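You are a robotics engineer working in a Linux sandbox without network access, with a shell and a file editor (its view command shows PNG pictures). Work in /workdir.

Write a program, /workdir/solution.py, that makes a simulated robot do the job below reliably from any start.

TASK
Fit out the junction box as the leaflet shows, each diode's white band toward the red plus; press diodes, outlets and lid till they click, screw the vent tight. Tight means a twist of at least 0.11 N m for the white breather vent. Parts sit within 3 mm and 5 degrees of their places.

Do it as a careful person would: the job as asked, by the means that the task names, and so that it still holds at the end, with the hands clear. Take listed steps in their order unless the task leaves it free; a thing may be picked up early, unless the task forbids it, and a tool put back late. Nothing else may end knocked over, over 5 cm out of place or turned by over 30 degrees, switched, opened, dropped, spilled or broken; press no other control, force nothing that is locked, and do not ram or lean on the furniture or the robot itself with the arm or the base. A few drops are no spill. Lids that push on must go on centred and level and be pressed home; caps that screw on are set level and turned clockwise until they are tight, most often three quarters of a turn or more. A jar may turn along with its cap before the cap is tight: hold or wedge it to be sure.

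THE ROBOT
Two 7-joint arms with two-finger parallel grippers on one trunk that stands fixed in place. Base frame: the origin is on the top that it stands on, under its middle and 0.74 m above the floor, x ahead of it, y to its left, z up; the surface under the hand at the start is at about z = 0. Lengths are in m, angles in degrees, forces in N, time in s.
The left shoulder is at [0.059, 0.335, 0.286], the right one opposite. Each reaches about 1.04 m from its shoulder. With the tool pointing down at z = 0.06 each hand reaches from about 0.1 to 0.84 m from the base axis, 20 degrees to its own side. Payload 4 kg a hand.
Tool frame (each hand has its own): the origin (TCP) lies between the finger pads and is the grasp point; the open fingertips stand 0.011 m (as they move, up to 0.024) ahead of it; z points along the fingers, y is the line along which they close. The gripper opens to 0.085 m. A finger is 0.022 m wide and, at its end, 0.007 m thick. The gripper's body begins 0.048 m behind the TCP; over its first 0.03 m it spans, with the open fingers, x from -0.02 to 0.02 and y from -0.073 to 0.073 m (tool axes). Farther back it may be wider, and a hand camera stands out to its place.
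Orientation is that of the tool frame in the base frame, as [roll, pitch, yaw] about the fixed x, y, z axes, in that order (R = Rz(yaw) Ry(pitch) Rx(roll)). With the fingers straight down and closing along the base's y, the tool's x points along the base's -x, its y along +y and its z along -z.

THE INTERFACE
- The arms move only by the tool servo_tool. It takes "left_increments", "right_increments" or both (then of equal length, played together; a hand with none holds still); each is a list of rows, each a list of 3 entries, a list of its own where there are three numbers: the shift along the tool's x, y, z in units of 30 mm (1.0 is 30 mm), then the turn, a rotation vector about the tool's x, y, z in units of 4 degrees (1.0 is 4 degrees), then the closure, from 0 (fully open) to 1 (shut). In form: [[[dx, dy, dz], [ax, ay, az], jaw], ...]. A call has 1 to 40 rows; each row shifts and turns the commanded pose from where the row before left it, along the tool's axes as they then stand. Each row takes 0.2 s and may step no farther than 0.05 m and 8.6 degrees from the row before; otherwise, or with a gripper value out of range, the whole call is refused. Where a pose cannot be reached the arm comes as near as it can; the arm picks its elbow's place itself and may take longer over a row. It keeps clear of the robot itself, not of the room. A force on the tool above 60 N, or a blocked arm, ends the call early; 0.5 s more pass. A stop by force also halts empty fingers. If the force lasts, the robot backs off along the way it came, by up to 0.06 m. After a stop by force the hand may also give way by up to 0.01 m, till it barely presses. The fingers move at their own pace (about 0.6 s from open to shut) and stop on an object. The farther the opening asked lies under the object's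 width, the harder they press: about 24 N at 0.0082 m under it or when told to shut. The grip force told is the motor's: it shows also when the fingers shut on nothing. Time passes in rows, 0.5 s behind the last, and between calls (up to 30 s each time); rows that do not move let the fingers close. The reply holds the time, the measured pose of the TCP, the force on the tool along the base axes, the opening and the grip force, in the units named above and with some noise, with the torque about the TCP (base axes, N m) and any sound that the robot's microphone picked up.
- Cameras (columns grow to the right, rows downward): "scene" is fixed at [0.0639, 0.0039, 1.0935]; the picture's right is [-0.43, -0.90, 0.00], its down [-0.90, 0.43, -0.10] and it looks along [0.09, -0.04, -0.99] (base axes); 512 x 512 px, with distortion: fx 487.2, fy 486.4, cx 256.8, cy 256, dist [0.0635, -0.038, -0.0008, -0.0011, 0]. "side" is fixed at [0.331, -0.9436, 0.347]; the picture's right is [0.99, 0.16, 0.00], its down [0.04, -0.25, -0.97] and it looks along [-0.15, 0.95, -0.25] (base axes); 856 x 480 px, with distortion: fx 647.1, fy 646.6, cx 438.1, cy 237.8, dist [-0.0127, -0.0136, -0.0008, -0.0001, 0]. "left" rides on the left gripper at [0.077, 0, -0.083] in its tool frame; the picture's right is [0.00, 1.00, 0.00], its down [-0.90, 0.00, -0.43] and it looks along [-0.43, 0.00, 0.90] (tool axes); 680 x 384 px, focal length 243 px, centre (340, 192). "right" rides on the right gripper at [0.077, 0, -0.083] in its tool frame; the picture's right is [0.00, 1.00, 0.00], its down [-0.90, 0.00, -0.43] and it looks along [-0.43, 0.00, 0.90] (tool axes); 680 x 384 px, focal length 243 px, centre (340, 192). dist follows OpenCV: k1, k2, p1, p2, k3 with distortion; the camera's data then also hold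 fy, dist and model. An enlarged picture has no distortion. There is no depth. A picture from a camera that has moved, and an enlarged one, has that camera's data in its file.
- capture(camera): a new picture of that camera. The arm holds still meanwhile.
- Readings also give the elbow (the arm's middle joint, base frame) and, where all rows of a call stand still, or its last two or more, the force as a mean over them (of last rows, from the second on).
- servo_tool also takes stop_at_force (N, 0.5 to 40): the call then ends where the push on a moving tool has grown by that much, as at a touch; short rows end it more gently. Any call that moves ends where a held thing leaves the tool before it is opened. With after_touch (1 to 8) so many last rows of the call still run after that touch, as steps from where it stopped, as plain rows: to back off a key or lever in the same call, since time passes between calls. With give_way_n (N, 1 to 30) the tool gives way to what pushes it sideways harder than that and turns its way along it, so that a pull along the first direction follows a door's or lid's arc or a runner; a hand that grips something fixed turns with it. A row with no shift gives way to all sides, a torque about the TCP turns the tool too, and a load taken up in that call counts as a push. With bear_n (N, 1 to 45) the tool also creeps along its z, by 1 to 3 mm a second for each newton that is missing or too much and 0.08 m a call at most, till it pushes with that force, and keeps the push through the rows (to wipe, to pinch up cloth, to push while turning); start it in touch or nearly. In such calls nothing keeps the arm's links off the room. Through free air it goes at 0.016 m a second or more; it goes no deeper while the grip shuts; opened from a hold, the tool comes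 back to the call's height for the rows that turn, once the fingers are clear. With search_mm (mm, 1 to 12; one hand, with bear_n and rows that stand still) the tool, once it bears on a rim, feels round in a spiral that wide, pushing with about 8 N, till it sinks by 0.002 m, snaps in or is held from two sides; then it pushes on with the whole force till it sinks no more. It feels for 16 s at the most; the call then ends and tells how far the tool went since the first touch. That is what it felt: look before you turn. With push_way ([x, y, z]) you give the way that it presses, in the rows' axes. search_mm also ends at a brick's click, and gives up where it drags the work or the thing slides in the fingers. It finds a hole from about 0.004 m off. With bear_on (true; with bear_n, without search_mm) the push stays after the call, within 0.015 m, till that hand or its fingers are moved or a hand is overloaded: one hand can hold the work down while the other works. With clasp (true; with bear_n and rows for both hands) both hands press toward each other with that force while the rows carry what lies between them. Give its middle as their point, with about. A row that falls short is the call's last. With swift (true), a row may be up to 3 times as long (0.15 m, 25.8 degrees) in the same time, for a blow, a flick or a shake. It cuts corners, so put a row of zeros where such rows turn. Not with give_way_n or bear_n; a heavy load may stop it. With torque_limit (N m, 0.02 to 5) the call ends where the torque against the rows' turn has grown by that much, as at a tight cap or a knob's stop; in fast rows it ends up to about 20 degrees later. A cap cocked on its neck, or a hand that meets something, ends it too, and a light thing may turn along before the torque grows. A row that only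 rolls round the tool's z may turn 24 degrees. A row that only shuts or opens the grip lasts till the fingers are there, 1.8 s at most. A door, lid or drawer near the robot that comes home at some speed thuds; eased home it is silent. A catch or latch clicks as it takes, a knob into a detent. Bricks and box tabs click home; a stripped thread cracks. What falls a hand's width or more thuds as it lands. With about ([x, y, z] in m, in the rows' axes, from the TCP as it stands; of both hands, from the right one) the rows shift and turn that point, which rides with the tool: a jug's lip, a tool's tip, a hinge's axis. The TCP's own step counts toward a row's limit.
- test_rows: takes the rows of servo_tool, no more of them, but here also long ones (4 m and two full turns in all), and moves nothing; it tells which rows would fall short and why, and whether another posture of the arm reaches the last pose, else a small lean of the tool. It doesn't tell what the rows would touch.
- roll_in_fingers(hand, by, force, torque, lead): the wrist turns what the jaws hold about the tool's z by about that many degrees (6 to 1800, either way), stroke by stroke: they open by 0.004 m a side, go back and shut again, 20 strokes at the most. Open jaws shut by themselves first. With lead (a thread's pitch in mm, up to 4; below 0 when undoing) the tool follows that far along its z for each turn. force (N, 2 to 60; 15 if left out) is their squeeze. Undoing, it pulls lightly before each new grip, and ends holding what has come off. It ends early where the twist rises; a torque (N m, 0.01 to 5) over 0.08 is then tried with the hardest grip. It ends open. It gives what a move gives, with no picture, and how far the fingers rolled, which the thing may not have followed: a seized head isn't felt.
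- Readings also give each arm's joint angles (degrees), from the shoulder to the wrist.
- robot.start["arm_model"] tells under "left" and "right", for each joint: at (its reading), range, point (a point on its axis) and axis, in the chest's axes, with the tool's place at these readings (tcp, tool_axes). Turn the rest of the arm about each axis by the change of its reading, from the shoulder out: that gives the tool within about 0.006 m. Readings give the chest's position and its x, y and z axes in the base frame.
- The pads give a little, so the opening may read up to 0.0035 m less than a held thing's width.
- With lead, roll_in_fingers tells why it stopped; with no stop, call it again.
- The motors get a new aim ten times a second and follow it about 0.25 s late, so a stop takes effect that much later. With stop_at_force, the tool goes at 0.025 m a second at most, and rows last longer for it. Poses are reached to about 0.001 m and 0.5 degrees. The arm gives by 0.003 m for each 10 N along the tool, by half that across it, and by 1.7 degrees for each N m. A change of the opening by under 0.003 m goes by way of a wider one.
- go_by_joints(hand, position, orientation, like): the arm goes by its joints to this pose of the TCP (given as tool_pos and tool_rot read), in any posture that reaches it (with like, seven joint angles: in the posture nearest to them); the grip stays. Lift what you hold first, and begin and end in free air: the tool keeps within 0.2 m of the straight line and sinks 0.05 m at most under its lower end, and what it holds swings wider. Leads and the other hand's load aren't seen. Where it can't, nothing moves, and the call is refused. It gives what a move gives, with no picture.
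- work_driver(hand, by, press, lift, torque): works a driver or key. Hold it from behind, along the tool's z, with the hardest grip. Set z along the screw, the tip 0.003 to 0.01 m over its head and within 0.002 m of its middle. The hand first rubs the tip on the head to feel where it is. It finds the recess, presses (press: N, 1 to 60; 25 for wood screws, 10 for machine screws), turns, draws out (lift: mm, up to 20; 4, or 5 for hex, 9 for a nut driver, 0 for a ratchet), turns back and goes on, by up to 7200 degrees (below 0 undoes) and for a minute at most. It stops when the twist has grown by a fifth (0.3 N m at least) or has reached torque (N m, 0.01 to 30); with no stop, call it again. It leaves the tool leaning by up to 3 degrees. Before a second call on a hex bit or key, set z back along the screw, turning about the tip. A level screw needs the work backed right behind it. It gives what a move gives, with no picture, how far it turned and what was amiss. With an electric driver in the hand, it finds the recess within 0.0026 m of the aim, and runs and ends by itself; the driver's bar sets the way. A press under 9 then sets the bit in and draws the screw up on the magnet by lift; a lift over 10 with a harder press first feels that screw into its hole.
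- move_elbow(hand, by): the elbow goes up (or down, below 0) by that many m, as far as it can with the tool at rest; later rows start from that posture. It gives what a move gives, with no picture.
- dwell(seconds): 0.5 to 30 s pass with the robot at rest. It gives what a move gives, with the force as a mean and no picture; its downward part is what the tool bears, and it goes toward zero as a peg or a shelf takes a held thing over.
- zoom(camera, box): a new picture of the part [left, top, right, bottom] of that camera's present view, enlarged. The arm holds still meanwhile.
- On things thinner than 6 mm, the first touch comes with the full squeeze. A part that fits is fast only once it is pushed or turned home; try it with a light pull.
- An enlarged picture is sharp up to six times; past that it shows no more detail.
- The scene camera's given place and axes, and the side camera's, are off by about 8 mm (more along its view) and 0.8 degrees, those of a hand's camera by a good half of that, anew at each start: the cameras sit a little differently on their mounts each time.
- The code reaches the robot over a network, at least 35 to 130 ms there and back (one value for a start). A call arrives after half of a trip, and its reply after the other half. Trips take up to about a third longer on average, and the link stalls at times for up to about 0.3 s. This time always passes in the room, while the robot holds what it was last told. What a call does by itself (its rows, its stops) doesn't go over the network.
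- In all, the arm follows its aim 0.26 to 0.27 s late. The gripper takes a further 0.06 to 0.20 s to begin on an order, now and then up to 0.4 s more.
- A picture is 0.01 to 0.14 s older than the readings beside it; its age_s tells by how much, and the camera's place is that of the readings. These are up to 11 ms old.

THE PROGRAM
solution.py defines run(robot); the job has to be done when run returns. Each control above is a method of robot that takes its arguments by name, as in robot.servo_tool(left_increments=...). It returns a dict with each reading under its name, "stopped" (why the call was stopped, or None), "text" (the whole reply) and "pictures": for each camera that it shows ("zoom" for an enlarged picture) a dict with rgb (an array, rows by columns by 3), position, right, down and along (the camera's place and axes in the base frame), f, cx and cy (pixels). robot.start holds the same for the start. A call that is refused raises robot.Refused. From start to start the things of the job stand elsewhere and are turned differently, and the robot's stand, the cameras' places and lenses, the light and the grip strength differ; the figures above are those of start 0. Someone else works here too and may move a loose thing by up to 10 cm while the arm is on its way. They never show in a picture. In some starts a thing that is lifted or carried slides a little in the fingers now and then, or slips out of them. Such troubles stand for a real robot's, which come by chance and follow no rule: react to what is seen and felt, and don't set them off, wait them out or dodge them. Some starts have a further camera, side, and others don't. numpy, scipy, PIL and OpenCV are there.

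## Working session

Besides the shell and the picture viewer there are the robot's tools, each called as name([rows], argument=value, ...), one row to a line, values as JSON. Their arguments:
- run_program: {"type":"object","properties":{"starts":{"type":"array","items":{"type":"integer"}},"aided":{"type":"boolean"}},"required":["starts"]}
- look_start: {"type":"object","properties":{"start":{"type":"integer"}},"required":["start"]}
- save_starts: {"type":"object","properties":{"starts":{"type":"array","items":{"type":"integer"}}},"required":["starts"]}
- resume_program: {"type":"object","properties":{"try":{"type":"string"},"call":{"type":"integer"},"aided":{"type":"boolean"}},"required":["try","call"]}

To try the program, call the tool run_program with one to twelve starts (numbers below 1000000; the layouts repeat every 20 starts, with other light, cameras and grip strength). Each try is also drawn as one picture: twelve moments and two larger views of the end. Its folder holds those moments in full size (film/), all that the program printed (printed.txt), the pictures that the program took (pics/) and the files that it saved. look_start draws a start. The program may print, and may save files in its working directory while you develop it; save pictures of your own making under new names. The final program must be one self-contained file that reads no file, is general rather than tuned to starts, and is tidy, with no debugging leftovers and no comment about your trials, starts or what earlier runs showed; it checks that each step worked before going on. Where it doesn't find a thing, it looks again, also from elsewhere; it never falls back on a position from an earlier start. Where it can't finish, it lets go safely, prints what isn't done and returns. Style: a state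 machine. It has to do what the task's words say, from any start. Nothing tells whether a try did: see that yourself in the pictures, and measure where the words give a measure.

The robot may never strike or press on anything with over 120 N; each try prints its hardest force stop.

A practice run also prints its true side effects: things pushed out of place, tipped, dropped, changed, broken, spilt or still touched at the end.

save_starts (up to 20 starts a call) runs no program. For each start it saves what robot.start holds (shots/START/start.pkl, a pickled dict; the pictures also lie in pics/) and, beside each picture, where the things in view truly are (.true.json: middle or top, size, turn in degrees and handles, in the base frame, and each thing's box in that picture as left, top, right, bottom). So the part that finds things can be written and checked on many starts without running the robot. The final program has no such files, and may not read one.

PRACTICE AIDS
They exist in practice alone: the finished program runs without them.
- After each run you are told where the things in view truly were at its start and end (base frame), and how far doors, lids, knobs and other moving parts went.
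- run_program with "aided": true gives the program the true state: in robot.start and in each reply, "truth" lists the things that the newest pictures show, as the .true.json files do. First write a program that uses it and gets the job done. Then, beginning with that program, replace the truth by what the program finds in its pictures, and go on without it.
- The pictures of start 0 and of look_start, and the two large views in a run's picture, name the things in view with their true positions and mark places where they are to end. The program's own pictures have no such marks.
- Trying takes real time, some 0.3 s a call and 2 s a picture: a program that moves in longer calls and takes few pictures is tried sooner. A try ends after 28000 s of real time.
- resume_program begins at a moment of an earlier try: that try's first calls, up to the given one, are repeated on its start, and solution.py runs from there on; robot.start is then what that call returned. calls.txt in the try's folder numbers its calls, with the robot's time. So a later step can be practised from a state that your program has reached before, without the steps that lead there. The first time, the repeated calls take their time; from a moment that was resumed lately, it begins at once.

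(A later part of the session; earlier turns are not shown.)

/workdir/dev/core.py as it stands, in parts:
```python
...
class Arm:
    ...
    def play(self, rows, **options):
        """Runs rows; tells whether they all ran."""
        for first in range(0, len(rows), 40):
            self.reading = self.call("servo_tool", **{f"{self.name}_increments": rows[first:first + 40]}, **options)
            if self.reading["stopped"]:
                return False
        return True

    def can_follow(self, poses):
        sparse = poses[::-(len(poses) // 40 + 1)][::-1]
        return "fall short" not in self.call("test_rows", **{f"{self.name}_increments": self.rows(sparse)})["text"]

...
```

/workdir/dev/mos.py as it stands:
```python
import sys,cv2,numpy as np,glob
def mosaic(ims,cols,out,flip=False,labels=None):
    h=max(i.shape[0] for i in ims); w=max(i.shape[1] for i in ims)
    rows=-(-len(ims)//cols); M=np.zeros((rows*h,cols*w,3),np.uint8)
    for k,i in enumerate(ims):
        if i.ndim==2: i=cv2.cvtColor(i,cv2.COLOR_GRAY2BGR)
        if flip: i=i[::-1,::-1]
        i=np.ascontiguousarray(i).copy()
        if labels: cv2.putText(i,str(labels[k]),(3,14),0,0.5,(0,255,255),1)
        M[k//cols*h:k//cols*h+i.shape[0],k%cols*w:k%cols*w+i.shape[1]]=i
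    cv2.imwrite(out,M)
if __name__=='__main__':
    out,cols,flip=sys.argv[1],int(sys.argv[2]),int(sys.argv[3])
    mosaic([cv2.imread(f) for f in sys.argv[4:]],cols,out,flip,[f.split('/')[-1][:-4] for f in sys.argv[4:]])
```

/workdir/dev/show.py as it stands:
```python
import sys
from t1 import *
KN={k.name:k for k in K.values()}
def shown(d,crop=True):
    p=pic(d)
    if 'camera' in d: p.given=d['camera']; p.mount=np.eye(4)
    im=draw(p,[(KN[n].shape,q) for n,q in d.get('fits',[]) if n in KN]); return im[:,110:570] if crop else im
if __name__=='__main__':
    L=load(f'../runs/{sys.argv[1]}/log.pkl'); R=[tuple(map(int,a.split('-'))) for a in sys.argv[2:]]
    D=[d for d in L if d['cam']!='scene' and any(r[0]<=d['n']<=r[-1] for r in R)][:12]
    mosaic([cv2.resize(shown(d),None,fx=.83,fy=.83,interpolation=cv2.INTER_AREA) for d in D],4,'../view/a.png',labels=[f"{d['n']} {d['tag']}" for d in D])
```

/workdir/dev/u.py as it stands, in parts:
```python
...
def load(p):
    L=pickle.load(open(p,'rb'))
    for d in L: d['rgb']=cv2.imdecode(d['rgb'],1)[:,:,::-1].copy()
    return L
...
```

run_program(starts=[120,129,130,131,132,133,134,135,136,137,138])

```text
start 120: the program ran to its end; ended at 748 s after 415 calls; force stops 0; side effects: none; picture: runs/040_start120/film.png
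truly, at the start (base frame, m): brass terminal block middle [0.181, -0.068, 0.005], turned 87.0 degrees; brass terminal block middle [0.493, 0.075, 0.005], turned 7.0 degrees; brass terminal block middle [0.157, 0.243, 0.005], turned 107.0 degrees; brass terminal block middle [0.498, -0.159, 0.005], turned -107.0 degrees; bypass diode middle [0.259, 0.055, 0.01], turned 89.0 degrees; bypass diode middle [0.512, -0.009, 0.01], turned 124.0 degrees; bypass diode middle [0.278, 0.215, 0.01], turned 79.0 degrees; red cable outlet middle [0.338, -0.26, 0.01], turned 92.0 degrees; blue cable outlet middle [0.08, -0.208, 0.01], turned 92.0 degrees; finned lid middle [0.456, -0.283, 0.011], turned 102.0 degrees; white breather vent middle [0.284, -0.109, 0.01], turned -91.0 degrees; junction box leaflet middle [0.637, -0.08, 0.133], turned -90.0 degrees; junction box housing middle [0.378, -0.08, 0.021], turned -90.0 degrees; diode board middle [0.408, 0.11, 0.006], turned -90.0 degrees; scrap tray middle [0.428, 0.33, 0.015], turned -90.0 degrees; worn wheel middle [0.288, 0.34, 0.013], turned -90.0 degrees
truly, at the end (base frame, m): brass terminal block middle [0.384, -0.092, 0.015], turned -90.0 degrees; brass terminal block middle [0.384, -0.04, 0.015], turned 90.0 degrees; brass terminal block middle [0.384, -0.066, 0.015], turned 90.0 degrees; brass terminal block middle [0.385, -0.118, 0.015], turned -90.0 degrees; bypass diode middle [0.384, -0.105, 0.023], turned -90.0 degrees; bypass diode middle [0.384, -0.053, 0.023], turned -90.0 degrees; bypass diode middle [0.384, -0.079, 0.023], turned -90.0 degrees; red cable outlet middle [0.329, -0.041, 0.026], turned -90.0 degrees; blue cable outlet middle [0.329, -0.119, 0.026], turned -90.0 degrees; finned lid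 middle [0.378, -0.079, 0.042], turned 90.0 degrees; white breather vent middle [0.378, -0.079, 0.056], turned 170.0 degrees; roller parts board middle [0.368, 0.62, 0.01], turned -90.0 degrees; untidy teal t-shirt middle [0.316, -0.79, 0.008], its own corners (two of the hem, then the upper outer ends) [[0.125, -0.697, 0.002], [0.233, -0.61, 0.002], [0.131, -0.799, 0.008], [0.118, -0.723, 0.001]], the middle of its top edge [0.453, -0.603, 0.011], 33% lying open; new wheel middle [0.428, 0.62, 0.021], turned -90.0 degrees; worn wheel middle [0.288, 0.34, 0.013], turned -90.0 degrees
pick: the terminal block is not where it should be
All parts are fitted.

start 129: the program ran to its end; ended at 789 s after 443 calls; force stops 0; side effects: none; picture: runs/040_start129/film.png
truly, at the start (base frame, m): brass terminal block middle [0.228, -0.078, 0.005], turned 37.0 degrees; brass terminal block middle [0.151, 0.169, 0.005], turned -7.0 degrees; brass terminal block middle [0.187, 0.028, 0.005], turned 69.0 degrees; brass terminal block middle [0.212, 0.238, 0.005], turned -108.0 degrees; bypass diode middle [0.083, 0.18, 0.01], turned 53.0 degrees; bypass diode middle [0.429, -0.03, 0.01], turned 104.0 degrees; bypass diode middle [0.379, 0.274, 0.007], turned -138.0 degrees; red cable outlet middle [0.253, 0.123, 0.01], turned 73.0 degrees; blue cable outlet middle [0.092, -0.233, 0.01], turned 93.0 degrees; finned lid middle [0.3, -0.211, 0.011], turned 172.0 degrees; white breather vent middle [0.446, -0.087, 0.01], turned -141.0 degrees; junction box leaflet middle [0.587, -0.03, 0.133], turned -90.0 degrees; diode board middle [0.369, 0.187, 0.006], turned -89.0 degrees; junction box housing middle [0.328, -0.03, 0.021], turned -90.0 degrees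; scrap tray middle [0.378, 0.38, 0.015], turned -90.0 degrees; worn wheel middle [0.238, 0.39, 0.013], turned -90.0 degrees
truly, at the end (base frame, m): brass terminal block middle [0.334, 0.01, 0.015], turned -90.0 degrees; brass terminal block middle [0.334, -0.068, 0.015], turned -90.0 degrees; brass terminal block middle [0.334, -0.016, 0.015], turned 90.0 degrees; brass terminal block middle [0.334, -0.042, 0.015], turned -90.0 degrees; bypass diode middle [0.334, -0.003, 0.023], turned -90.0 degrees; bypass diode middle [0.334, -0.029, 0.023], turned -90.0 degrees; bypass diode middle [0.334, -0.055, 0.023], turned -90.0 degrees; red cable outlet middle [0.279, 0.009, 0.026], turned -90.0 degrees; blue cable outlet middle [0.279, -0.069, 0.026], turned -90.0 degrees; finned lid middle [0.329, -0.029, 0.042], turned 90.0 degrees; white breather vent middle [0.329, -0.029, 0.056], turned -124.0 degrees; untidy teal t-shirt middle [0.266, -0.74, 0.008], its own corners (two of the hem, then the upper outer ends) [[0.075, -0.647, 0.002], [0.183, -0.56, 0.002], [0.081, -0.749, 0.008], [0.068, -0.673, 0.001]], the middle of its top edge [0.403, -0.553, 0.011], 33% lying open; roller parts board middle [0.318, 0.67, 0.01], turned -90.0 degrees; new wheel middle [0.378, 0.67, 0.021], turned -90.0 degrees; worn wheel middle [0.238, 0.39, 0.013], turned -90.0 degrees; scrap tray middle [0.378, 0.38, 0.015], turned -90.0 degrees
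All parts are fitted.

start 130: the program ran to its end; ended at 702 s after 391 calls; force stops 0; side effects: none; picture: runs/040_start130/film.png
truly, at the start (base frame, m): brass terminal block middle [0.474, -0.143, 0.005], turned -171.0 degrees; brass terminal block middle [0.245, -0.112, 0.005], turned 91.0 degrees; brass terminal block middle [0.317, 0.207, 0.005], turned -58.0 degrees; brass terminal block middle [0.495, 0.107, 0.005], turned 82.0 degrees; bypass diode middle [0.413, 0.245, 0.01], turned 82.0 degrees; bypass diode middle [0.235, 0.083, 0.01], turned 51.0 degrees; bypass diode middle [0.297, -0.256, 0.01], turned -42.0 degrees; red cable outlet middle [0.231, -0.039, 0.01], turned -14.0 degrees; blue cable outlet middle [0.221, -0.19, 0.01], turned 163.0 degrees; finned lid middle [0.411, -0.298, 0.011], turned 73.0 degrees; white breather vent middle [0.482, -0.053, 0.01], turned 121.0 degrees; diode board middle [0.408, 0.11, 0.006], turned -90.0 degrees; junction box leaflet middle [0.637, -0.08, 0.133], turned -90.0 degrees; junction box housing middle [0.378, -0.08, 0.021], turned -90.0 degrees; scrap tray middle [0.428, 0.33, 0.015], turned -90.0 degrees; worn wheel middle [0.288, 0.34, 0.013], turned -90.0 degrees
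truly, at the end (base frame, m): brass terminal block middle [0.384, -0.119, 0.015], turned -89.0 degrees; brass terminal block middle [0.384, -0.04, 0.015], turned -90.0 degrees; brass terminal block middle [0.384, -0.066, 0.015], turned -90.0 degrees; brass terminal block middle [0.384, -0.093, 0.015], turned 91.0 degrees; bypass diode middle [0.384, -0.079, 0.023], turned -90.0 degrees; bypass diode middle [0.384, -0.053, 0.023], turned -90.0 degrees; bypass diode middle [0.384, -0.105, 0.023], turned -90.0 degrees; red cable outlet middle [0.329, -0.041, 0.026], turned -90.0 degrees; blue cable outlet middle [0.329, -0.119, 0.026], turned -90.0 degrees; finned lid middle [0.378, -0.079, 0.042], turned -90.0 degrees; white breather vent middle [0.378, -0.079, 0.056], turned 100.0 degrees; roller parts board middle [0.368, 0.62, 0.01], turned -90.0 degrees; untidy teal t-shirt middle [0.316, -0.79, 0.008], its own corners (two of the hem, then the upper outer ends) [[0.125, -0.697, 0.002], [0.232, -0.61, 0.002], [0.13, -0.799, 0.008], [0.117, -0.723, 0.001]], the middle of its top edge [0.453, -0.603, 0.011], 33% lying open; worn wheel middle [0.288, 0.34, 0.013], turned -90.0 degrees
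All parts are fitted.

start 131: the program ran to its end; ended at 766 s after 428 calls; force stops 0; side effects: none; picture: runs/040_start131/film.png
truly, at the start (base frame, m): brass terminal block middle [0.269, 0.325, 0.005], turned 151.0 degrees; brass terminal block middle [0.256, 0.126, 0.005], turned 149.0 degrees; brass terminal block middle [0.358, -0.113, 0.005], turned 14.0 degrees; brass terminal block middle [0.187, 0.233, 0.005], turned 13.0 degrees; bypass diode middle [0.268, 0.068, 0.01], turned 68.0 degrees; bypass diode middle [0.442, -0.122, 0.01], turned -93.0 degrees; bypass diode middle [0.488, 0.185, 0.01], turned 142.0 degrees; red cable outlet middle [0.231, -0.029, 0.01], turned 75.0 degrees; blue cable outlet middle [0.097, -0.221, 0.01], turned 160.0 degrees; finned lid middle [0.464, -0.274, 0.011], turned 61.0 degrees; white breather vent middle [0.225, 0.378, 0.01], turned -50.0 degrees; junction box leaflet middle [0.624, 0.037, 0.133], turned -92.0 degrees; junction box housing middle [0.378, 0.02, 0.021], turned -90.0 degrees; scrap tray middle [0.428, 0.43, 0.015], turned -90.0 degrees; roller leaflet middle [0.637, 0.58, 0.133], turned -90.0 degrees; worn wheel middle [0.288, 0.44, 0.013], turned -90.0 degrees
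truly, at the end (base frame, m): brass terminal block middle [0.384, 0.06, 0.015], turned 90.0 degrees; brass terminal block middle [0.384, 0.034, 0.015], turned 90.0 degrees; brass terminal block middle [0.384, 0.008, 0.015], turned 90.0 degrees; brass terminal block middle [0.384, -0.019, 0.015], turned 90.0 degrees; bypass diode middle [0.384, -0.005, 0.023], turned -90.0 degrees; bypass diode middle [0.384, 0.047, 0.023], turned -90.0 degrees; bypass diode middle [0.384, 0.021, 0.023], turned -90.0 degrees; red cable outlet middle [0.328, 0.059, 0.026], turned -90.0 degrees; blue cable outlet middle [0.329, -0.019, 0.026], turned -90.0 degrees; finned lid middle [0.378, 0.02, 0.042], turned 90.0 degrees; white breather vent middle [0.378, 0.02, 0.056], turned -131.0 degrees; untidy teal t-shirt middle [0.316, -0.69, 0.008], its own corners (two of the hem, then the upper outer ends) [[0.125, -0.597, 0.002], [0.232, -0.51, 0.002], [0.13, -0.699, 0.008], [0.117, -0.623, 0.001]], the middle of its top edge [0.453, -0.503, 0.011], 33% lying open; roller parts board middle [0.368, 0.72, 0.01], turned -90.0 degrees; worn wheel middle [0.288, 0.44, 0.013], turned -90.0 degrees; new wheel middle [0.428, 0.72, 0.021], turned -90.0 degrees; scrap tray middle [0.428, 0.43, 0.015], turned -90.0 degrees
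calibrate: the views of the housing disagree
All parts are fitted.

start 132: the program ran to its end; ended at 791 s after 440 calls; force stops 0; side effects: none; picture: runs/040_start132/film.png
truly, at the start (base frame, m): brass terminal block middle [0.486, -0.008, 0.005], turned -113.0 degrees; brass terminal block middle [0.115, 0.206, 0.005], turned -123.0 degrees; brass terminal block middle [0.5, 0.167, 0.005], turned 129.0 degrees; brass terminal block middle [0.116, 0.051, 0.005], turned 41.0 degrees; bypass diode middle [0.456, -0.203, 0.01], turned 115.0 degrees; bypass diode middle [0.313, 0.141, 0.01], turned 111.0 degrees; bypass diode middle [0.273, 0.213, 0.01], turned 7.0 degrees; red cable outlet middle [0.26, 0.071, 0.01], turned -42.0 degrees; blue cable outlet middle [0.226, -0.119, 0.01], turned 122.0 degrees; finned lid middle [0.368, -0.332, 0.011], turned 19.0 degrees; white breather vent middle [0.257, -0.004, 0.01], turned -86.0 degrees; diode board middle [0.408, 0.11, 0.006], turned -90.0 degrees; junction box leaflet middle [0.637, -0.08, 0.133], turned -90.0 degrees; junction box housing middle [0.378, -0.08, 0.021], turned -90.0 degrees; scrap tray middle [0.428, 0.33, 0.015], turned -90.0 degrees; worn wheel middle [0.288, 0.34, 0.013], turned -90.0 degrees
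truly, at the end (base frame, m): brass terminal block middle [0.384, -0.04, 0.015], turned -90.0 degrees; brass terminal block middle [0.384, -0.092, 0.015], turned -90.0 degrees; brass terminal block middle [0.384, -0.066, 0.015], turned -90.0 degrees; brass terminal block middle [0.384, -0.118, 0.015], turned -90.0 degrees; bypass diode middle [0.384, -0.079, 0.023], turned -90.0 degrees; bypass diode middle [0.384, -0.053, 0.023], turned -90.0 degrees; bypass diode middle [0.384, -0.105, 0.023], turned -90.0 degrees; red cable outlet middle [0.328, -0.041, 0.026], turned -90.0 degrees; blue cable outlet middle [0.329, -0.119, 0.026], turned -90.0 degrees; finned lid middle [0.378, -0.08, 0.042], turned 90.0 degrees; white breather vent middle [0.378, -0.08, 0.056], turned -154.0 degrees; untidy teal t-shirt middle [0.316, -0.79, 0.008], its own corners (two of the hem, then the upper outer ends) [[0.125, -0.697, 0.002], [0.233, -0.61, 0.002], [0.131, -0.799, 0.008], [0.118, -0.723, 0.001]], the middle of its top edge [0.453, -0.603, 0.011], 33% lying open; roller parts board middle [0.368, 0.62, 0.01], turned -90.0 degrees; new wheel middle [0.428, 0.62, 0.021], turned -90.0 degrees; worn wheel middle [0.288, 0.34, 0.013], turned -90.0 degrees
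insert: the red outlet does not go in
All parts are fitted.

start 133: the program ran to its end; ended at 1106 s after 564 calls; force stops 0; side effects: none; picture: runs/040_start133/film.png
truly, at the start (base frame, m): brass terminal block middle [0.281, 0.169, 0.005], turned -39.0 degrees; brass terminal block middle [0.316, 0.322, 0.005], turned -97.0 degrees; brass terminal block middle [0.484, 0.337, 0.005], turned 94.0 degrees; brass terminal block middle [0.26, 0.075, 0.005], turned 11.0 degrees; bypass diode middle [0.241, -0.052, 0.01], turned 10.0 degrees; bypass diode middle [0.301, 0.267, 0.01], turned -128.0 degrees; bypass diode middle [0.178, 0.3, 0.01], turned -11.0 degrees; red cable outlet middle [0.261, -0.122, 0.01], turned 47.0 degrees; blue cable outlet middle [0.157, -0.256, 0.01], turned -25.0 degrees; finned lid middle [0.416, -0.177, 0.011], turned -101.0 degrees; white breather vent middle [0.532, 0.285, 0.01], turned -12.0 degrees; junction box leaflet middle [0.637, 0.02, 0.133], turned -90.0 degrees; junction box housing middle [0.378, 0.02, 0.021], turned -90.0 degrees; scrap tray middle [0.428, 0.43, 0.015], turned -90.0 degrees; roller leaflet middle [0.636, 0.58, 0.133], turned -90.0 degrees; diode board middle [0.408, 0.21, 0.006], turned -90.0 degrees
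truly, at the end (base frame, m): brass terminal block middle [0.384, 0.059, 0.015], turned -90.0 degrees; brass terminal block middle [0.385, -0.019, 0.015], turned 90.0 degrees; brass terminal block middle [0.384, 0.007, 0.015], turned -90.0 degrees; brass terminal block middle [0.384, 0.033, 0.015], turned 90.0 degrees; bypass diode middle [0.384, -0.005, 0.023], turned -90.0 degrees; bypass diode middle [0.384, 0.02, 0.023], turned -90.0 degrees; bypass diode middle [0.384, 0.046, 0.023], turned -90.0 degrees; red cable outlet middle [0.328, 0.059, 0.026], turned -90.0 degrees; blue cable outlet middle [0.329, -0.019, 0.026], turned -90.0 degrees; finned lid middle [0.378, 0.02, 0.041], turned 90.0 degrees; white breather vent middle [0.378, 0.02, 0.055], turned -49.0 degrees; untidy teal t-shirt middle [0.316, -0.69, 0.008], its own corners (two of the hem, then the upper outer ends) [[0.125, -0.597, 0.002], [0.233, -0.51, 0.002], [0.131, -0.699, 0.008], [0.118, -0.623, 0.001]], the middle of its top edge [0.453, -0.503, 0.011], 33% lying open; roller parts board middle [0.368, 0.72, 0.01], turned -90.0 degrees; worn wheel middle [0.288, 0.44, 0.013], turned -90.0 degrees; new wheel middle [0.428, 0.72, 0.021], turned -90.0 degrees; scrap tray middle [0.428, 0.43, 0.015], turned -90.0 degrees
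carry: stopped in row 11 (right hand): the held thing left the tool; the commanded pose is now the measured one
pick: the fingers do not hold the terminal block
carry: stopped in row 8 (right hand): the held thing left the tool; the commanded pose is now the measured one
All parts are fitted.

start 134: the program ran to its end; ended at 703 s after 400 calls; force stops 0; side effects: none; picture: runs/040_start134/film.png
truly, at the start (base frame, m): brass terminal block middle [0.216, 0.133, 0.005], turned 72.0 degrees; brass terminal block middle [0.2, -0.14, 0.005], turned -173.0 degrees; brass terminal block middle [0.276, -0.002, 0.005], turned 70.0 degrees; brass terminal block middle [0.152, -0.09, 0.005], turned -91.0 degrees; bypass diode middle [0.267, 0.122, 0.01], turned 178.0 degrees; bypass diode middle [0.315, 0.121, 0.01], turned -128.0 degrees; bypass diode middle [0.5, -0.035, 0.01], turned 30.0 degrees; red cable outlet middle [0.415, -0.413, 0.01], turned -37.0 degrees; blue cable outlet middle [0.266, -0.147, 0.01], turned 165.0 degrees; finned lid middle [0.273, -0.35, 0.011], turned 21.0 degrees; white breather vent middle [0.379, 0.14, 0.01], turned -130.0 degrees; junction box housing middle [0.378, -0.18, 0.021], turned -90.0 degrees; junction box leaflet middle [0.637, -0.18, 0.133], turned -90.0 degrees; diode board middle [0.408, 0.01, 0.006], turned -90.0 degrees; scrap tray middle [0.428, 0.23, 0.015], turned -90.0 degrees; worn wheel middle [0.288, 0.24, 0.013], turned -90.0 degrees
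truly, at the end (base frame, m): brass terminal block middle [0.384, -0.219, 0.015], turned 90.0 degrees; brass terminal block middle [0.384, -0.167, 0.015], turned -90.0 degrees; brass terminal block middle [0.384, -0.193, 0.015], turned 90.0 degrees; brass terminal block middle [0.384, -0.141, 0.015], turned 91.0 degrees; bypass diode middle [0.384, -0.18, 0.023], turned -90.0 degrees; bypass diode middle [0.384, -0.154, 0.023], turned -90.0 degrees; bypass diode middle [0.384, -0.206, 0.023], turned -90.0 degrees; red cable outlet middle [0.328, -0.141, 0.026], turned -90.0 degrees; blue cable outlet middle [0.329, -0.219, 0.026], turned -90.0 degrees; finned lid middle [0.378, -0.18, 0.042], turned 90.0 degrees; white breather vent middle [0.378, -0.18, 0.056], turned -163.0 degrees; roller parts board middle [0.368, 0.52, 0.01], turned -90.0 degrees; new wheel middle [0.428, 0.52, 0.021], turned -90.0 degrees; untidy teal t-shirt middle [0.316, -0.89, 0.008], its own corners (two of the hem, then the upper outer ends) [[0.125, -0.797, 0.002], [0.232, -0.71, 0.002], [0.13, -0.899, 0.008], [0.117, -0.823, 0.001]], the middle of its top edge [0.453, -0.703, 0.011], 33% lying open
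All parts are fitted.

start 135: the program ran to its end; ended at 820 s after 447 calls; force stops 0; side effects: none; picture: runs/040_start135/film.png
truly, at the start (base frame, m): brass terminal block middle [0.256, 0.077, 0.005], turned 112.0 degrees; brass terminal block middle [0.184, 0.144, 0.005], turned 72.0 degrees; brass terminal block middle [0.321, 0.052, 0.005], turned -50.0 degrees; brass terminal block middle [0.257, 0.175, 0.005], turned 174.0 degrees; bypass diode middle [0.255, -0.027, 0.01], turned -140.0 degrees; bypass diode middle [0.476, 0.008, 0.01], turned -173.0 degrees; bypass diode middle [0.448, -0.2, 0.01], turned 126.0 degrees; red cable outlet middle [0.203, -0.034, 0.01], turned -7.0 degrees; blue cable outlet middle [0.189, -0.27, 0.01], turned 170.0 degrees; finned lid middle [0.4, -0.297, 0.011], turned 164.0 degrees; white breather vent middle [0.212, 0.215, 0.01], turned 165.0 degrees; junction box leaflet middle [0.631, -0.066, 0.133], turned -90.0 degrees; diode board middle [0.408, 0.11, 0.006], turned -90.0 degrees; junction box housing middle [0.378, -0.08, 0.021], turned -90.0 degrees; scrap tray middle [0.428, 0.33, 0.015], turned -90.0 degrees; worn wheel middle [0.288, 0.34, 0.013], turned -90.0 degrees
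truly, at the end (base frame, m): brass terminal block middle [0.384, -0.04, 0.015], turned 90.0 degrees; brass terminal block middle [0.384, -0.066, 0.015], turned 90.0 degrees; brass terminal block middle [0.384, -0.118, 0.015], turned -90.0 degrees; brass terminal block middle [0.384, -0.092, 0.015], turned 90.0 degrees; bypass diode middle [0.384, -0.079, 0.023], turned -90.0 degrees; bypass diode middle [0.384, -0.053, 0.023], turned -90.0 degrees; bypass diode middle [0.384, -0.105, 0.023], turned -90.0 degrees; red cable outlet middle [0.328, -0.041, 0.026], turned -90.0 degrees; blue cable outlet middle [0.329, -0.119, 0.026], turned -90.0 degrees; finned lid middle [0.378, -0.079, 0.042], turned -90.0 degrees; white breather vent middle [0.378, -0.079, 0.056], turned 61.0 degrees; roller parts board middle [0.368, 0.62, 0.01], turned -90.0 degrees; untidy teal t-shirt middle [0.316, -0.79, 0.008], its own corners (two of the hem, then the upper outer ends) [[0.125, -0.697, 0.002], [0.233, -0.61, 0.002], [0.131, -0.799, 0.008], [0.118, -0.723, 0.001]], the middle of its top edge [0.453, -0.603, 0.011], 33% lying open; new wheel middle [0.428, 0.62, 0.021], turned -90.0 degrees; worn wheel middle [0.288, 0.34, 0.013], turned -90.0 degrees
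carry: stopped in row 12 (left hand): the held thing left the tool; the commanded pose is now the measured one
All parts are fitted.

start 136: the program ran to its end; ended at 1068 s after 618 calls; force stops 0; side effects: none; picture: runs/040_start136/film.png
truly, at the start (base frame, m): brass terminal block middle [0.233, -0.172, 0.005], turned -118.0 degrees; brass terminal block middle [0.266, 0.09, 0.005], turned -138.0 degrees; brass terminal block middle [0.245, -0.028, 0.005], turned 8.0 degrees; brass terminal block middle [0.054, -0.216, 0.005], turned -1.0 degrees; bypass diode middle [0.285, 0.158, 0.01], turned 176.0 degrees; bypass diode middle [0.229, 0.025, 0.01], turned -169.0 degrees; bypass diode middle [0.415, -0.051, 0.01], turned 162.0 degrees; red cable outlet middle [0.16, 0.021, 0.01], turned -153.0 degrees; blue cable outlet middle [0.192, -0.09, 0.01], turned 159.0 degrees; finned lid middle [0.343, -0.354, 0.011], turned -149.0 degrees; white breather vent middle [0.124, 0.112, 0.01], turned 96.0 degrees; junction box leaflet middle [0.573, -0.092, 0.133], turned -92.0 degrees; junction box housing middle [0.328, -0.13, 0.021], turned -90.0 degrees; diode board middle [0.358, 0.06, 0.006], turned -90.0 degrees; scrap tray middle [0.378, 0.28, 0.015], turned -90.0 degrees; worn wheel middle [0.238, 0.29, 0.013], turned -90.0 degrees
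truly, at the end (base frame, m): brass terminal block middle [0.334, -0.143, 0.015], turned -89.0 degrees; brass terminal block middle [0.334, -0.091, 0.015], turned -90.0 degrees; brass terminal block middle [0.335, -0.169, 0.015], turned -89.0 degrees; brass terminal block middle [0.334, -0.117, 0.015], turned -90.0 degrees; bypass diode middle [0.334, -0.104, 0.023], turned -90.0 degrees; bypass diode middle [0.334, -0.13, 0.023], turned -90.0 degrees; bypass diode middle [0.334, -0.156, 0.023], turned -90.0 degrees; red cable outlet middle [0.278, -0.091, 0.026], turned -90.0 degrees; blue cable outlet middle [0.279, -0.169, 0.026], turned -90.0 degrees; finned lid middle [0.328, -0.13, 0.042], turned -89.0 degrees; white breather vent middle [0.328, -0.13, 0.056], turned 2.0 degrees; roller parts board middle [0.318, 0.57, 0.01], turned -90.0 degrees; new wheel middle [0.378, 0.57, 0.021], turned -90.0 degrees; untidy teal t-shirt middle [0.266, -0.84, 0.008], its own corners (two of the hem, then the upper outer ends) [[0.075, -0.747, 0.002], [0.183, -0.66, 0.002], [0.081, -0.849, 0.008], [0.068, -0.773, 0.001]], the middle of its top edge [0.403, -0.653, 0.011], 33% lying open; worn wheel middle [0.238, 0.29, 0.013], turned -90.0 degrees
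pick: the terminal block is not where it should be
pick: the arm finds no way to a pose
pick: the terminal block is not where it should be
pick: the terminal block does not come up in the fingers as it should
nudge: the fingers cannot get at the terminal block
carry: the diode has slid in the fingers
insert: the red outlet does not go in
All parts are fitted.

start 137: the program ran to its end; ended at 760 s after 434 calls; force stops 0; side effects: none; picture: runs/040_start137/film.png
truly, at the start (base frame, m): brass terminal block middle [0.102, -0.118, 0.005], turned -24.0 degrees; brass terminal block middle [0.403, 0.05, 0.005], turned 137.0 degrees; brass terminal block middle [0.389, -0.015, 0.005], turned 45.0 degrees; brass terminal block middle [0.22, 0.266, 0.005], turned -149.0 degrees; bypass diode middle [0.172, -0.069, 0.01], turned 152.0 degrees; bypass diode middle [0.101, 0.051, 0.01], turned 99.0 degrees; bypass diode middle [0.394, -0.092, 0.01], turned -20.0 degrees; red cable outlet middle [0.375, -0.387, 0.01], turned -169.0 degrees; blue cable outlet middle [0.141, -0.288, 0.01], turned 16.0 degrees; finned lid middle [0.289, -0.24, 0.011], turned 8.0 degrees; white breather vent middle [0.357, 0.229, 0.01], turned 29.0 degrees; junction box leaflet middle [0.537, -0.08, 0.133], turned -90.0 degrees; diode board middle [0.308, 0.11, 0.006], turned -90.0 degrees; junction box housing middle [0.278, -0.08, 0.021], turned -90.0 degrees
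truly, at the end (base frame, m): brass terminal block middle [0.285, -0.119, 0.015], turned 90.0 degrees; brass terminal block middle [0.284, -0.067, 0.015], turned 90.0 degrees; brass terminal block middle [0.284, -0.041, 0.015], turned 90.0 degrees; brass terminal block middle [0.284, -0.093, 0.015], turned -90.0 degrees; bypass diode middle [0.284, -0.055, 0.023], turned -90.0 degrees; bypass diode middle [0.284, -0.08, 0.023], turned -90.0 degrees; bypass diode middle [0.284, -0.106, 0.023], turned -90.0 degrees; red cable outlet middle [0.228, -0.041, 0.026], turned -90.0 degrees; blue cable outlet middle [0.229, -0.119, 0.026], turned -90.0 degrees; finned lid middle [0.278, -0.08, 0.042], turned 90.0 degrees; white breather vent middle [0.278, -0.08, 0.056], turned -65.0 degrees; roller parts board middle [0.268, 0.62, 0.01], turned -90.0 degrees; new wheel middle [0.328, 0.62, 0.021], turned -90.0 degrees; untidy teal t-shirt middle [0.216, -0.79, 0.008], its own corners (two of the hem, then the upper outer ends) [[0.025, -0.697, 0.002], [0.133, -0.61, 0.002], [0.031, -0.799, 0.008], [0.018, -0.723, 0.001]], the middle of its top edge [0.353, -0.603, 0.011], 33% lying open; worn wheel middle [0.188, 0.34, 0.013], turned -90.0 degrees; roller leaflet middle [0.537, 0.48, 0.133], turned -90.0 degrees
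All parts are fitted.

start 138: the program ran to its end; ended at 1002 s after 579 calls; force stops 0; side effects: none; picture: runs/040_start138/film.png
truly, at the start (base frame, m): brass terminal block middle [0.222, -0.068, 0.005], turned 116.0 degrees; brass terminal block middle [0.291, -0.048, 0.005], turned -85.0 degrees; brass terminal block middle [0.241, 0.026, 0.005], turned -32.0 degrees; brass terminal block middle [0.319, 0.089, 0.005], turned -140.0 degrees; bypass diode middle [0.515, 0.086, 0.01], turned -28.0 degrees; bypass diode middle [0.295, -0.205, 0.007], turned 38.0 degrees; bypass diode middle [0.298, 0.187, 0.01], turned -18.0 degrees; red cable outlet middle [0.144, -0.246, 0.01], turned 132.0 degrees; blue cable outlet middle [0.256, -0.133, 0.01], turned 105.0 degrees; finned lid middle [0.42, -0.397, 0.011], turned 85.0 degrees; white breather vent middle [0.498, -0.089, 0.01], turned 46.0 degrees; junction box leaflet middle [0.637, -0.18, 0.133], turned -90.0 degrees; scrap tray middle [0.428, 0.23, 0.015], turned -90.0 degrees; roller leaflet middle [0.637, 0.38, 0.133], turned -90.0 degrees; diode board middle [0.408, 0.01, 0.006], turned -90.0 degrees; junction box housing middle [0.378, -0.18, 0.021], turned -90.0 degrees
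truly, at the end (base frame, m): brass terminal block middle [0.384, -0.166, 0.015], turned 90.0 degrees; brass terminal block middle [0.384, -0.192, 0.015], turned -90.0 degrees; brass terminal block middle [0.384, -0.14, 0.015], turned -90.0 degrees; brass terminal block middle [0.384, -0.219, 0.015], turned 91.0 degrees; bypass diode middle [0.384, -0.153, 0.023], turned -90.0 degrees; bypass diode middle [0.384, -0.179, 0.023], turned -90.0 degrees; bypass diode middle [0.384, -0.206, 0.023], turned -90.0 degrees; red cable outlet middle [0.329, -0.141, 0.026], turned -90.0 degrees; blue cable outlet middle [0.329, -0.219, 0.026], turned -90.0 degrees; finned lid middle [0.378, -0.179, 0.042], turned -90.0 degrees; white breather vent middle [0.378, -0.179, 0.056], turned 104.0 degrees; roller parts board middle [0.368, 0.52, 0.01], turned -90.0 degrees; new wheel middle [0.428, 0.52, 0.021], turned -90.0 degrees; untidy teal t-shirt middle [0.316, -0.89, 0.008], its own corners (two of the hem, then the upper outer ends) [[0.125, -0.797, 0.002], [0.233, -0.71, 0.002], [0.131, -0.899, 0.008], [0.118, -0.823, 0.001]], the middle of its top edge [0.453, -0.703, 0.011], 33% lying open
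carry: stopped in row 11 (left hand): the held thing left the tool; the commanded pose is now the measured one
All parts are fitted.
```

```bash
cd /workdir; cp solution.py dev/safe_040.py; cd dev; cat inner2.py; OMP_NUM_THREADS=1 python3 inner2.py 4 040
```

```text
"""of each run, the last N pictures that show the row, laid flat"""
import sys,glob,json,cv2,numpy as np
from show import mosaic, C
import pickle
ims=[];lab=[];N=int(sys.argv[1])
for r in sorted(sum((glob.glob(f'../runs/{a}*') for a in sys.argv[2:]),[])):
    n=int(r.split('start')[1])
    h=[v['housing'][:3,3]/1000 for g in sorted(glob.glob('../runs/0*/snaps.pkl')) if int(g.split('start')[1].split('/')[0])%20==n%20 for v in list(pickle.load(open(g,'rb')).values())[-1:]][-1]
    c=np.r_[h[0]*1000,h[1]*1000,32.]; G=C.square(c,150,0.5).transpose(1,0,2)[::-1,::-1][40:-40]; opts=[]
    for f in sorted(glob.glob(r+'/pics/*_zoom.png'),key=lambda f:-int(f.split('/')[-1].split('_')[0])):
        d=json.load(open(f[:-3]+'json')); d=d.get('camera',d) if isinstance(d.get('camera'),dict) else d
        if d['position'][2]>0.6 or np.linalg.norm(np.array(d['position'][:2])*1000-c[:2])>330: continue
        d['rgb']=cv2.imread(f)[:,:,::-1]; p=C.Picture(d,np.eye(4)); px=p.project(G)
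        im=C.sample(p.rgb,np.ascontiguousarray(px))*p.contains(px)[...,None]; g=im.min(axis=2)
        sh=C.shades(im)[50:150,50:250]; br=((sh[...,1]>0.35)&(sh[...,2]>0.08)).mean()
        if br>0.03 and p.contains(px)[60:140,50:250].mean()>0.8: opts.append((-len(opts),f,im))
        if len(opts)==N: break
    for br,f,im in sorted(opts,key=lambda o:-o[0])[:N]:
        ims.append(np.ascontiguousarray(im[:,:,::-1].astype(np.uint8))); lab.append(f"{n} #{f.split('/')[-1][:3]}")
mosaic(ims,5,'../view/a.png',labels=lab)
```

View /workdir/view/a.png

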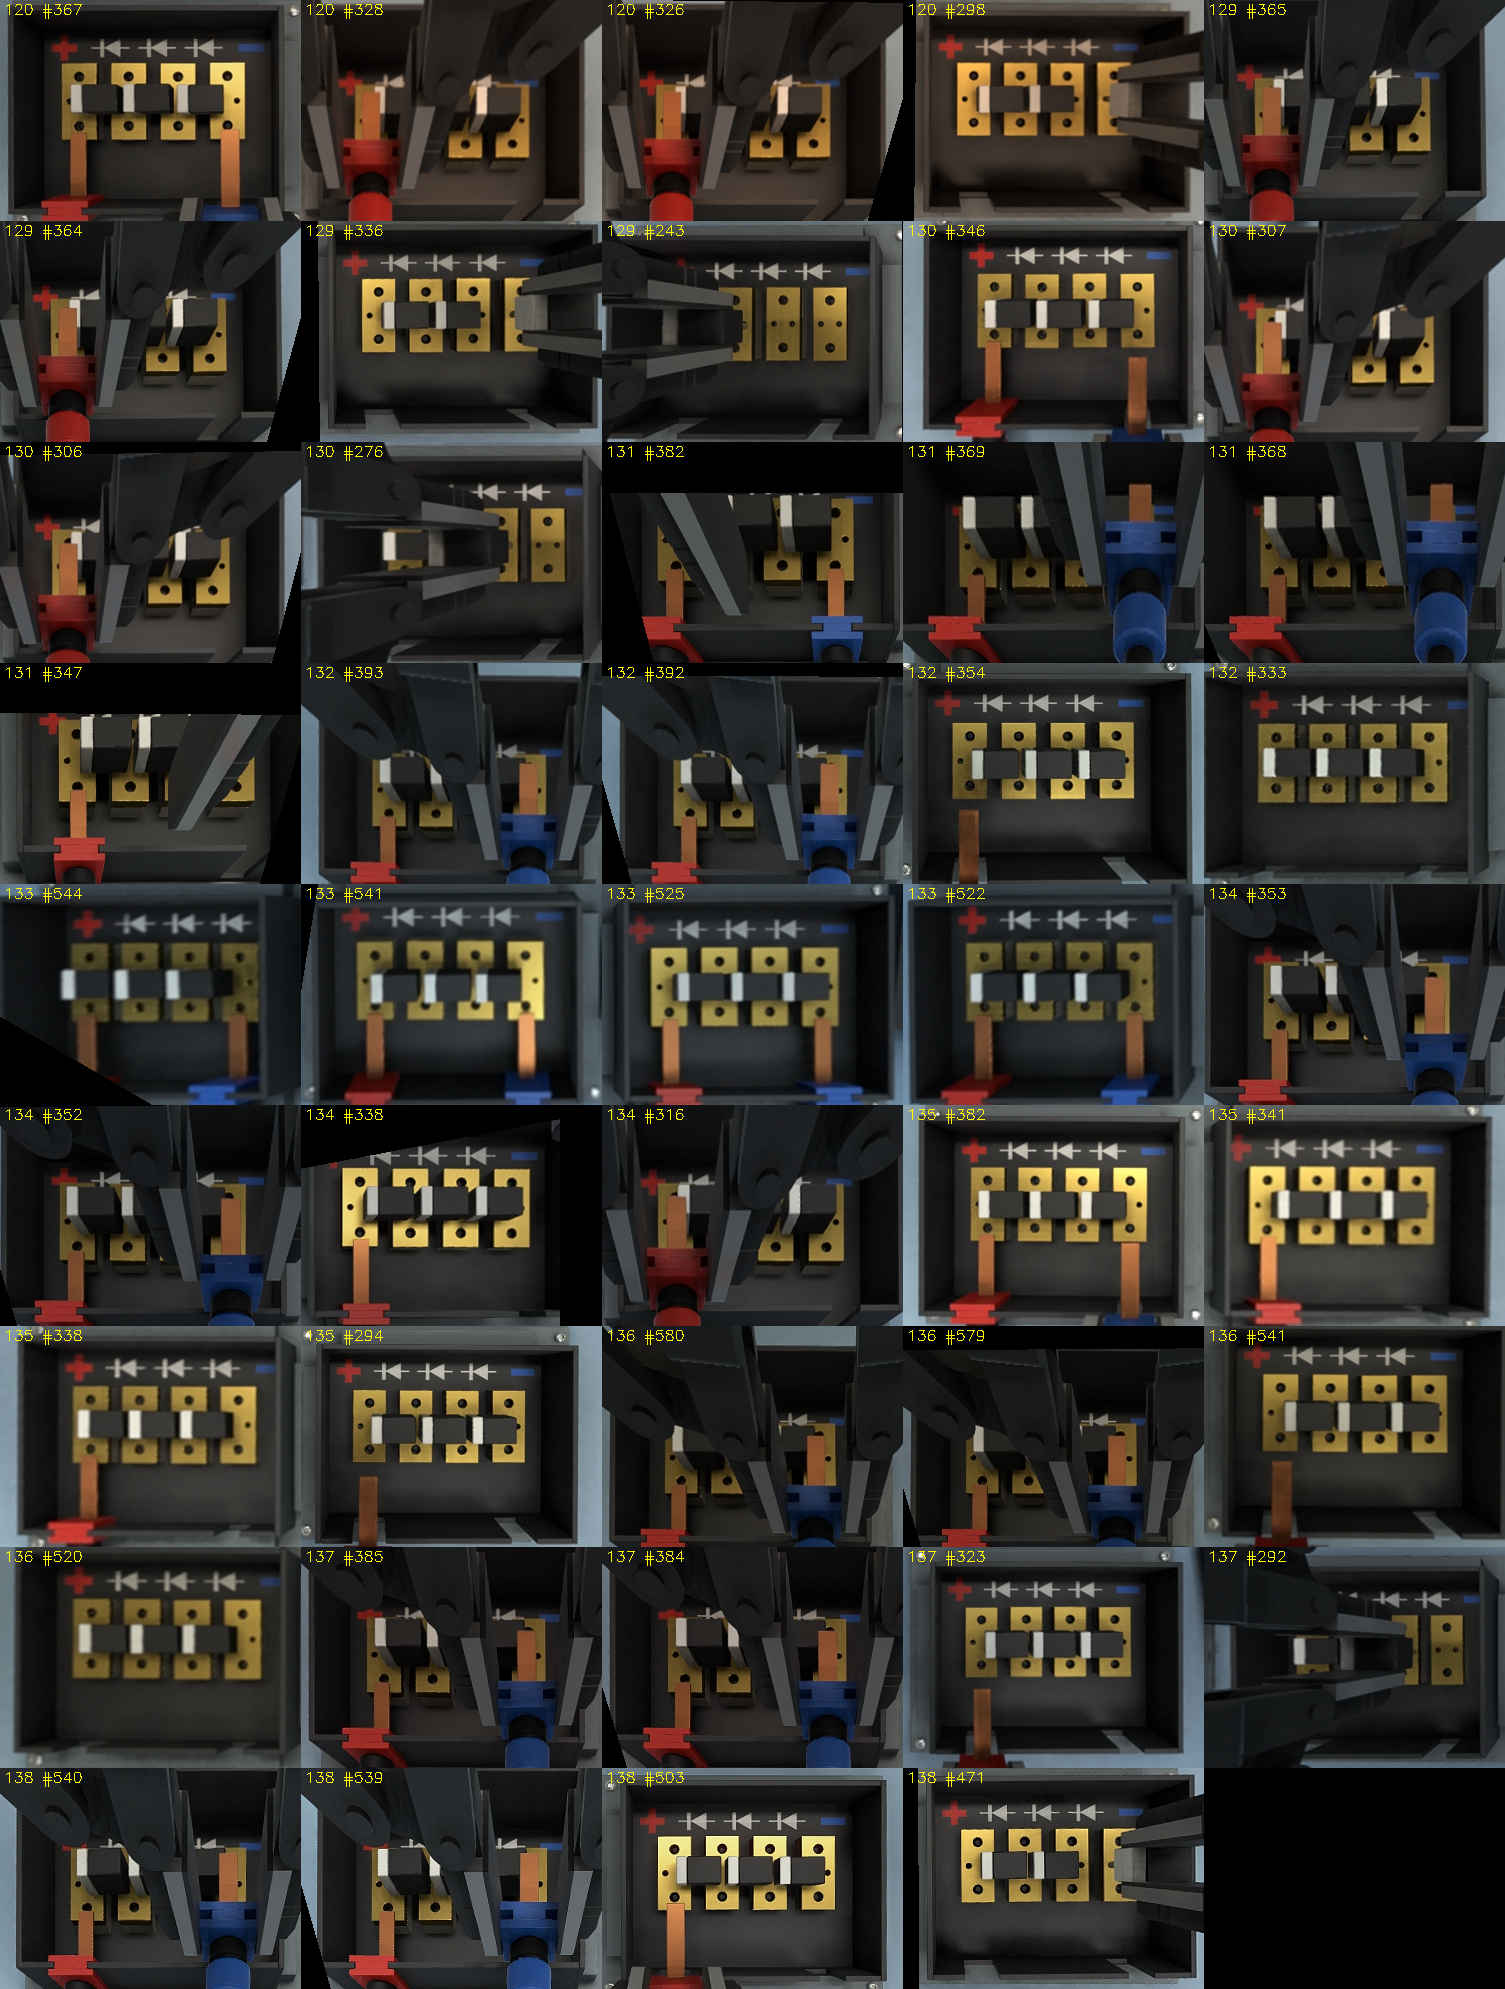

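View /workdir/runs/040_start136/film.png

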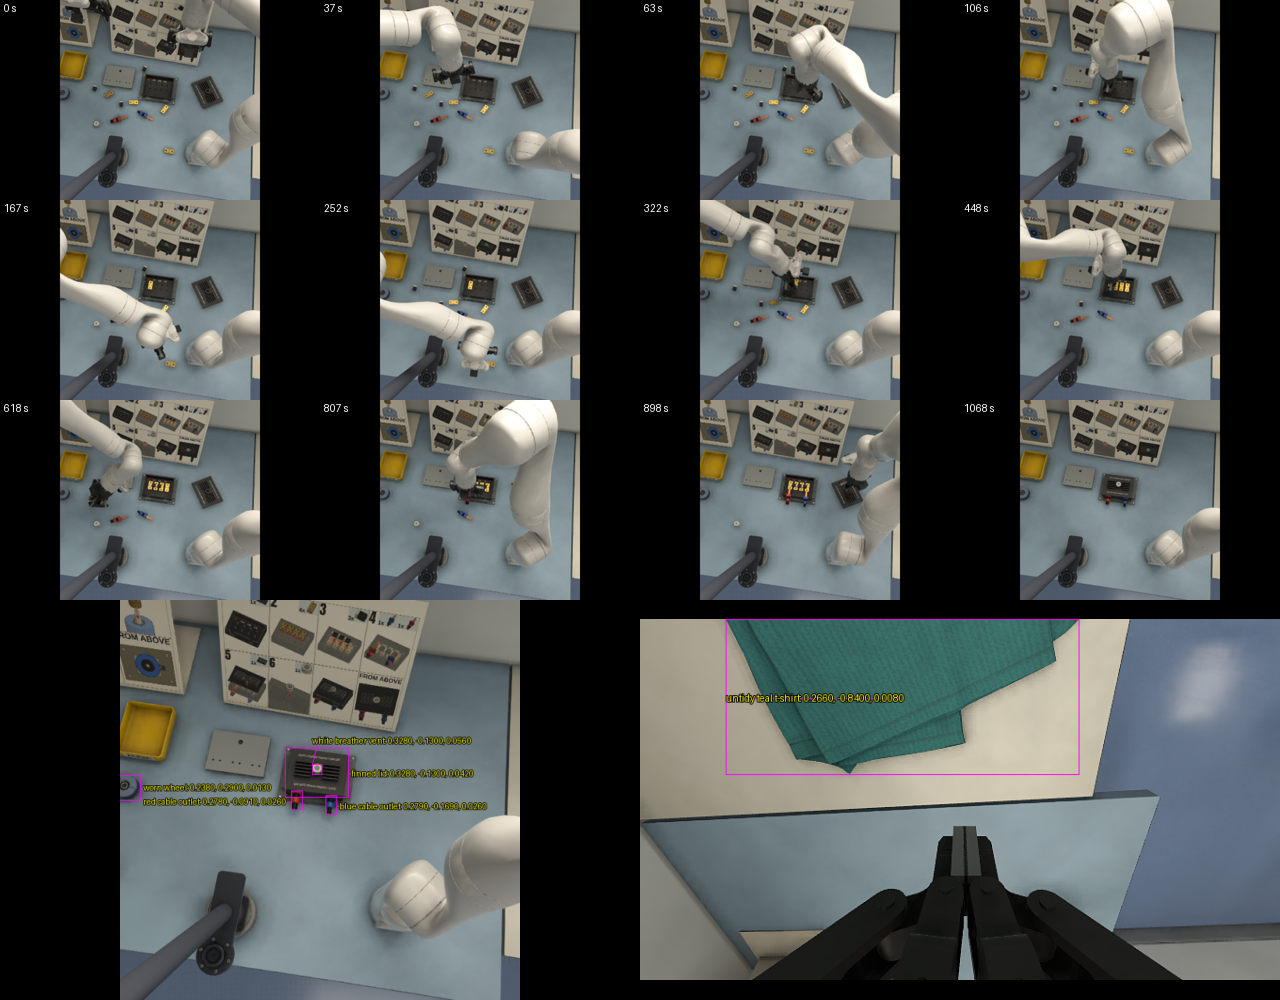

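```bash
cd /workdir/dev; cat > t26.py <<'E'
import sys,json,glob,cv2,numpy as np
from mos import mosaic
run,a,b=sys.argv[1],int(sys.argv[2]),int(sys.argv[3])
fs=sorted(glob.glob(run+'/pics/*_zoom.png'),key=lambda f:int(f.split('/')[-1].split('_')[0]))
g=[];lab=[]
for f in fs:
    n=int(f.split('/')[-1].split('_')[0]); d=json.load(open(f[:-3]+'json'))
    if a<=n<=b and d['position'][2]<0.8:
        g.append(f); lab.append(f"{n} {[round(1000*v) for v in d['position']]}")
mosaic([cv2.resize(cv2.imread(f),(250,141),interpolation=cv2.INTER_AREA) for f in g],6,'../view/b.png',labels=lab)
E
python3 t26.py ../runs/040_start136 70 235; awk '$1>=68 && $1<=215 {printf "%s:%s(%s) ", $1,$4,$2}' ../runs/040_start136/calls.txt | sed 's/servo_tool/S/g; s/test_rows/t/g; s/zoom/Z/g'
```

```text
68:S(113.9) 69:Z(113.9) 70:t(116.8) 71:S(122.5) 72:move_elbow(124.2) 73:t(124.4) 74:S(133.7) 75:S(136.4) 76:Z(136.5) 77:t(136.6) 78:S(141.7) 79:Z(141.7) 80:t(143.2) 81:S(146.0) 82:Z(146.0) 83:S(148.5) 84:Z(148.5) 85:S(150.7) 86:t(150.7) 87:S(153.3) 88:Z(153.3) 89:t(153.4) 90:S(158.2) 91:Z(158.2) 92:t(166.8) 93:S(175.4) 94:S(177.2) 95:move_elbow(178.0) 96:Z(178.1) 97:Z(178.1) 98:Z(178.2) 99:Z(178.2) 100:Z(178.3) 101:Z(178.3) 102:Z(178.4) 103:Z(178.5) 104:Z(178.5) 105:t(189.8) 106:S(199.2) 107:S(203.9) 108:Z(203.9) 109:t(204.0) 110:S(207.8) 111:Z(207.8) 112:t(209.1) 113:S(210.4) 114:S(211.4) 115:move_elbow(213.7) 116:t(213.7) 117:S(217.1) 118:S(218.1) 119:S(219.0) 120:move_elbow(219.9) 121:t(219.9) 122:S(220.9) 123:t(220.9) 124:S(222.9) 125:Z(223.0) 126:t(223.0) 127:S(226.0) 128:Z(226.0) 129:t(235.6) 130:S(240.6) 131:Z(240.6) 132:S(243.1) 133:Z(243.1) 134:S(245.0) 135:Z(245.0) 136:S(247.5) 137:t(247.6) 138:S(251.5) 139:Z(251.6) 140:t(251.7) 141:S(254.6) 142:Z(254.7) 143:t(264.8) 144:S(268.1) 145:Z(268.2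) 146:S(270.8) 147:Z(270.8) 148:S(272.8) 149:Z(272.9) 150:S(274.8) 151:S(276.1) 152:S(277.5) 153:S(279.2) 154:t(279.3) 155:S(282.1) 156:Z(282.1) 157:t(282.2) 158:S(285.1) 159:Z(285.2) 160:S(295.9) 161:t(296.0) 162:S(298.4) 163:Z(298.4) 164:t(298.5) 165:S(302.8) 166:Z(302.9) 167:t(304.4) 168:S(308.4) 169:Z(308.4) 170:S(310.9) 171:Z(310.9) 172:S(312.8) 173:Z(312.9) 174:S(315.1) 175:S(316.5) 176:Z(316.5) 177:t(316.9) 178:S(321.8) 179:Z(321.9) 180:Z(322.2) 181:S(324.2) 182:S(325.2) 183:S(326.2) 184:S(328.6) 185:S(330.3) 186:S(331.9) 187:S(333.3) 188:Z(333.3) 189:t(336.0) 190:S(338.5) 191:Z(338.6) 192:t(338.6) 193:S(340.6) 194:Z(340.7) 195:t(342.1) 196:S(345.4) 197:Z(345.4) 198:S(348.1) 199:Z(348.1) 200:S(350.2) 201:Z(350.2) 202:S(352.2) 203:S(353.6) 204:Z(353.7) 205:t(354.0) 206:S(356.6) 207:Z(356.6) 208:Z(357.0) 209:S(359.1) 210:S(360.0) 211:S(362.1) 212:S(363.9) 213:S(365.5) 214:S(366.9) 215:Z(366.9) 
```

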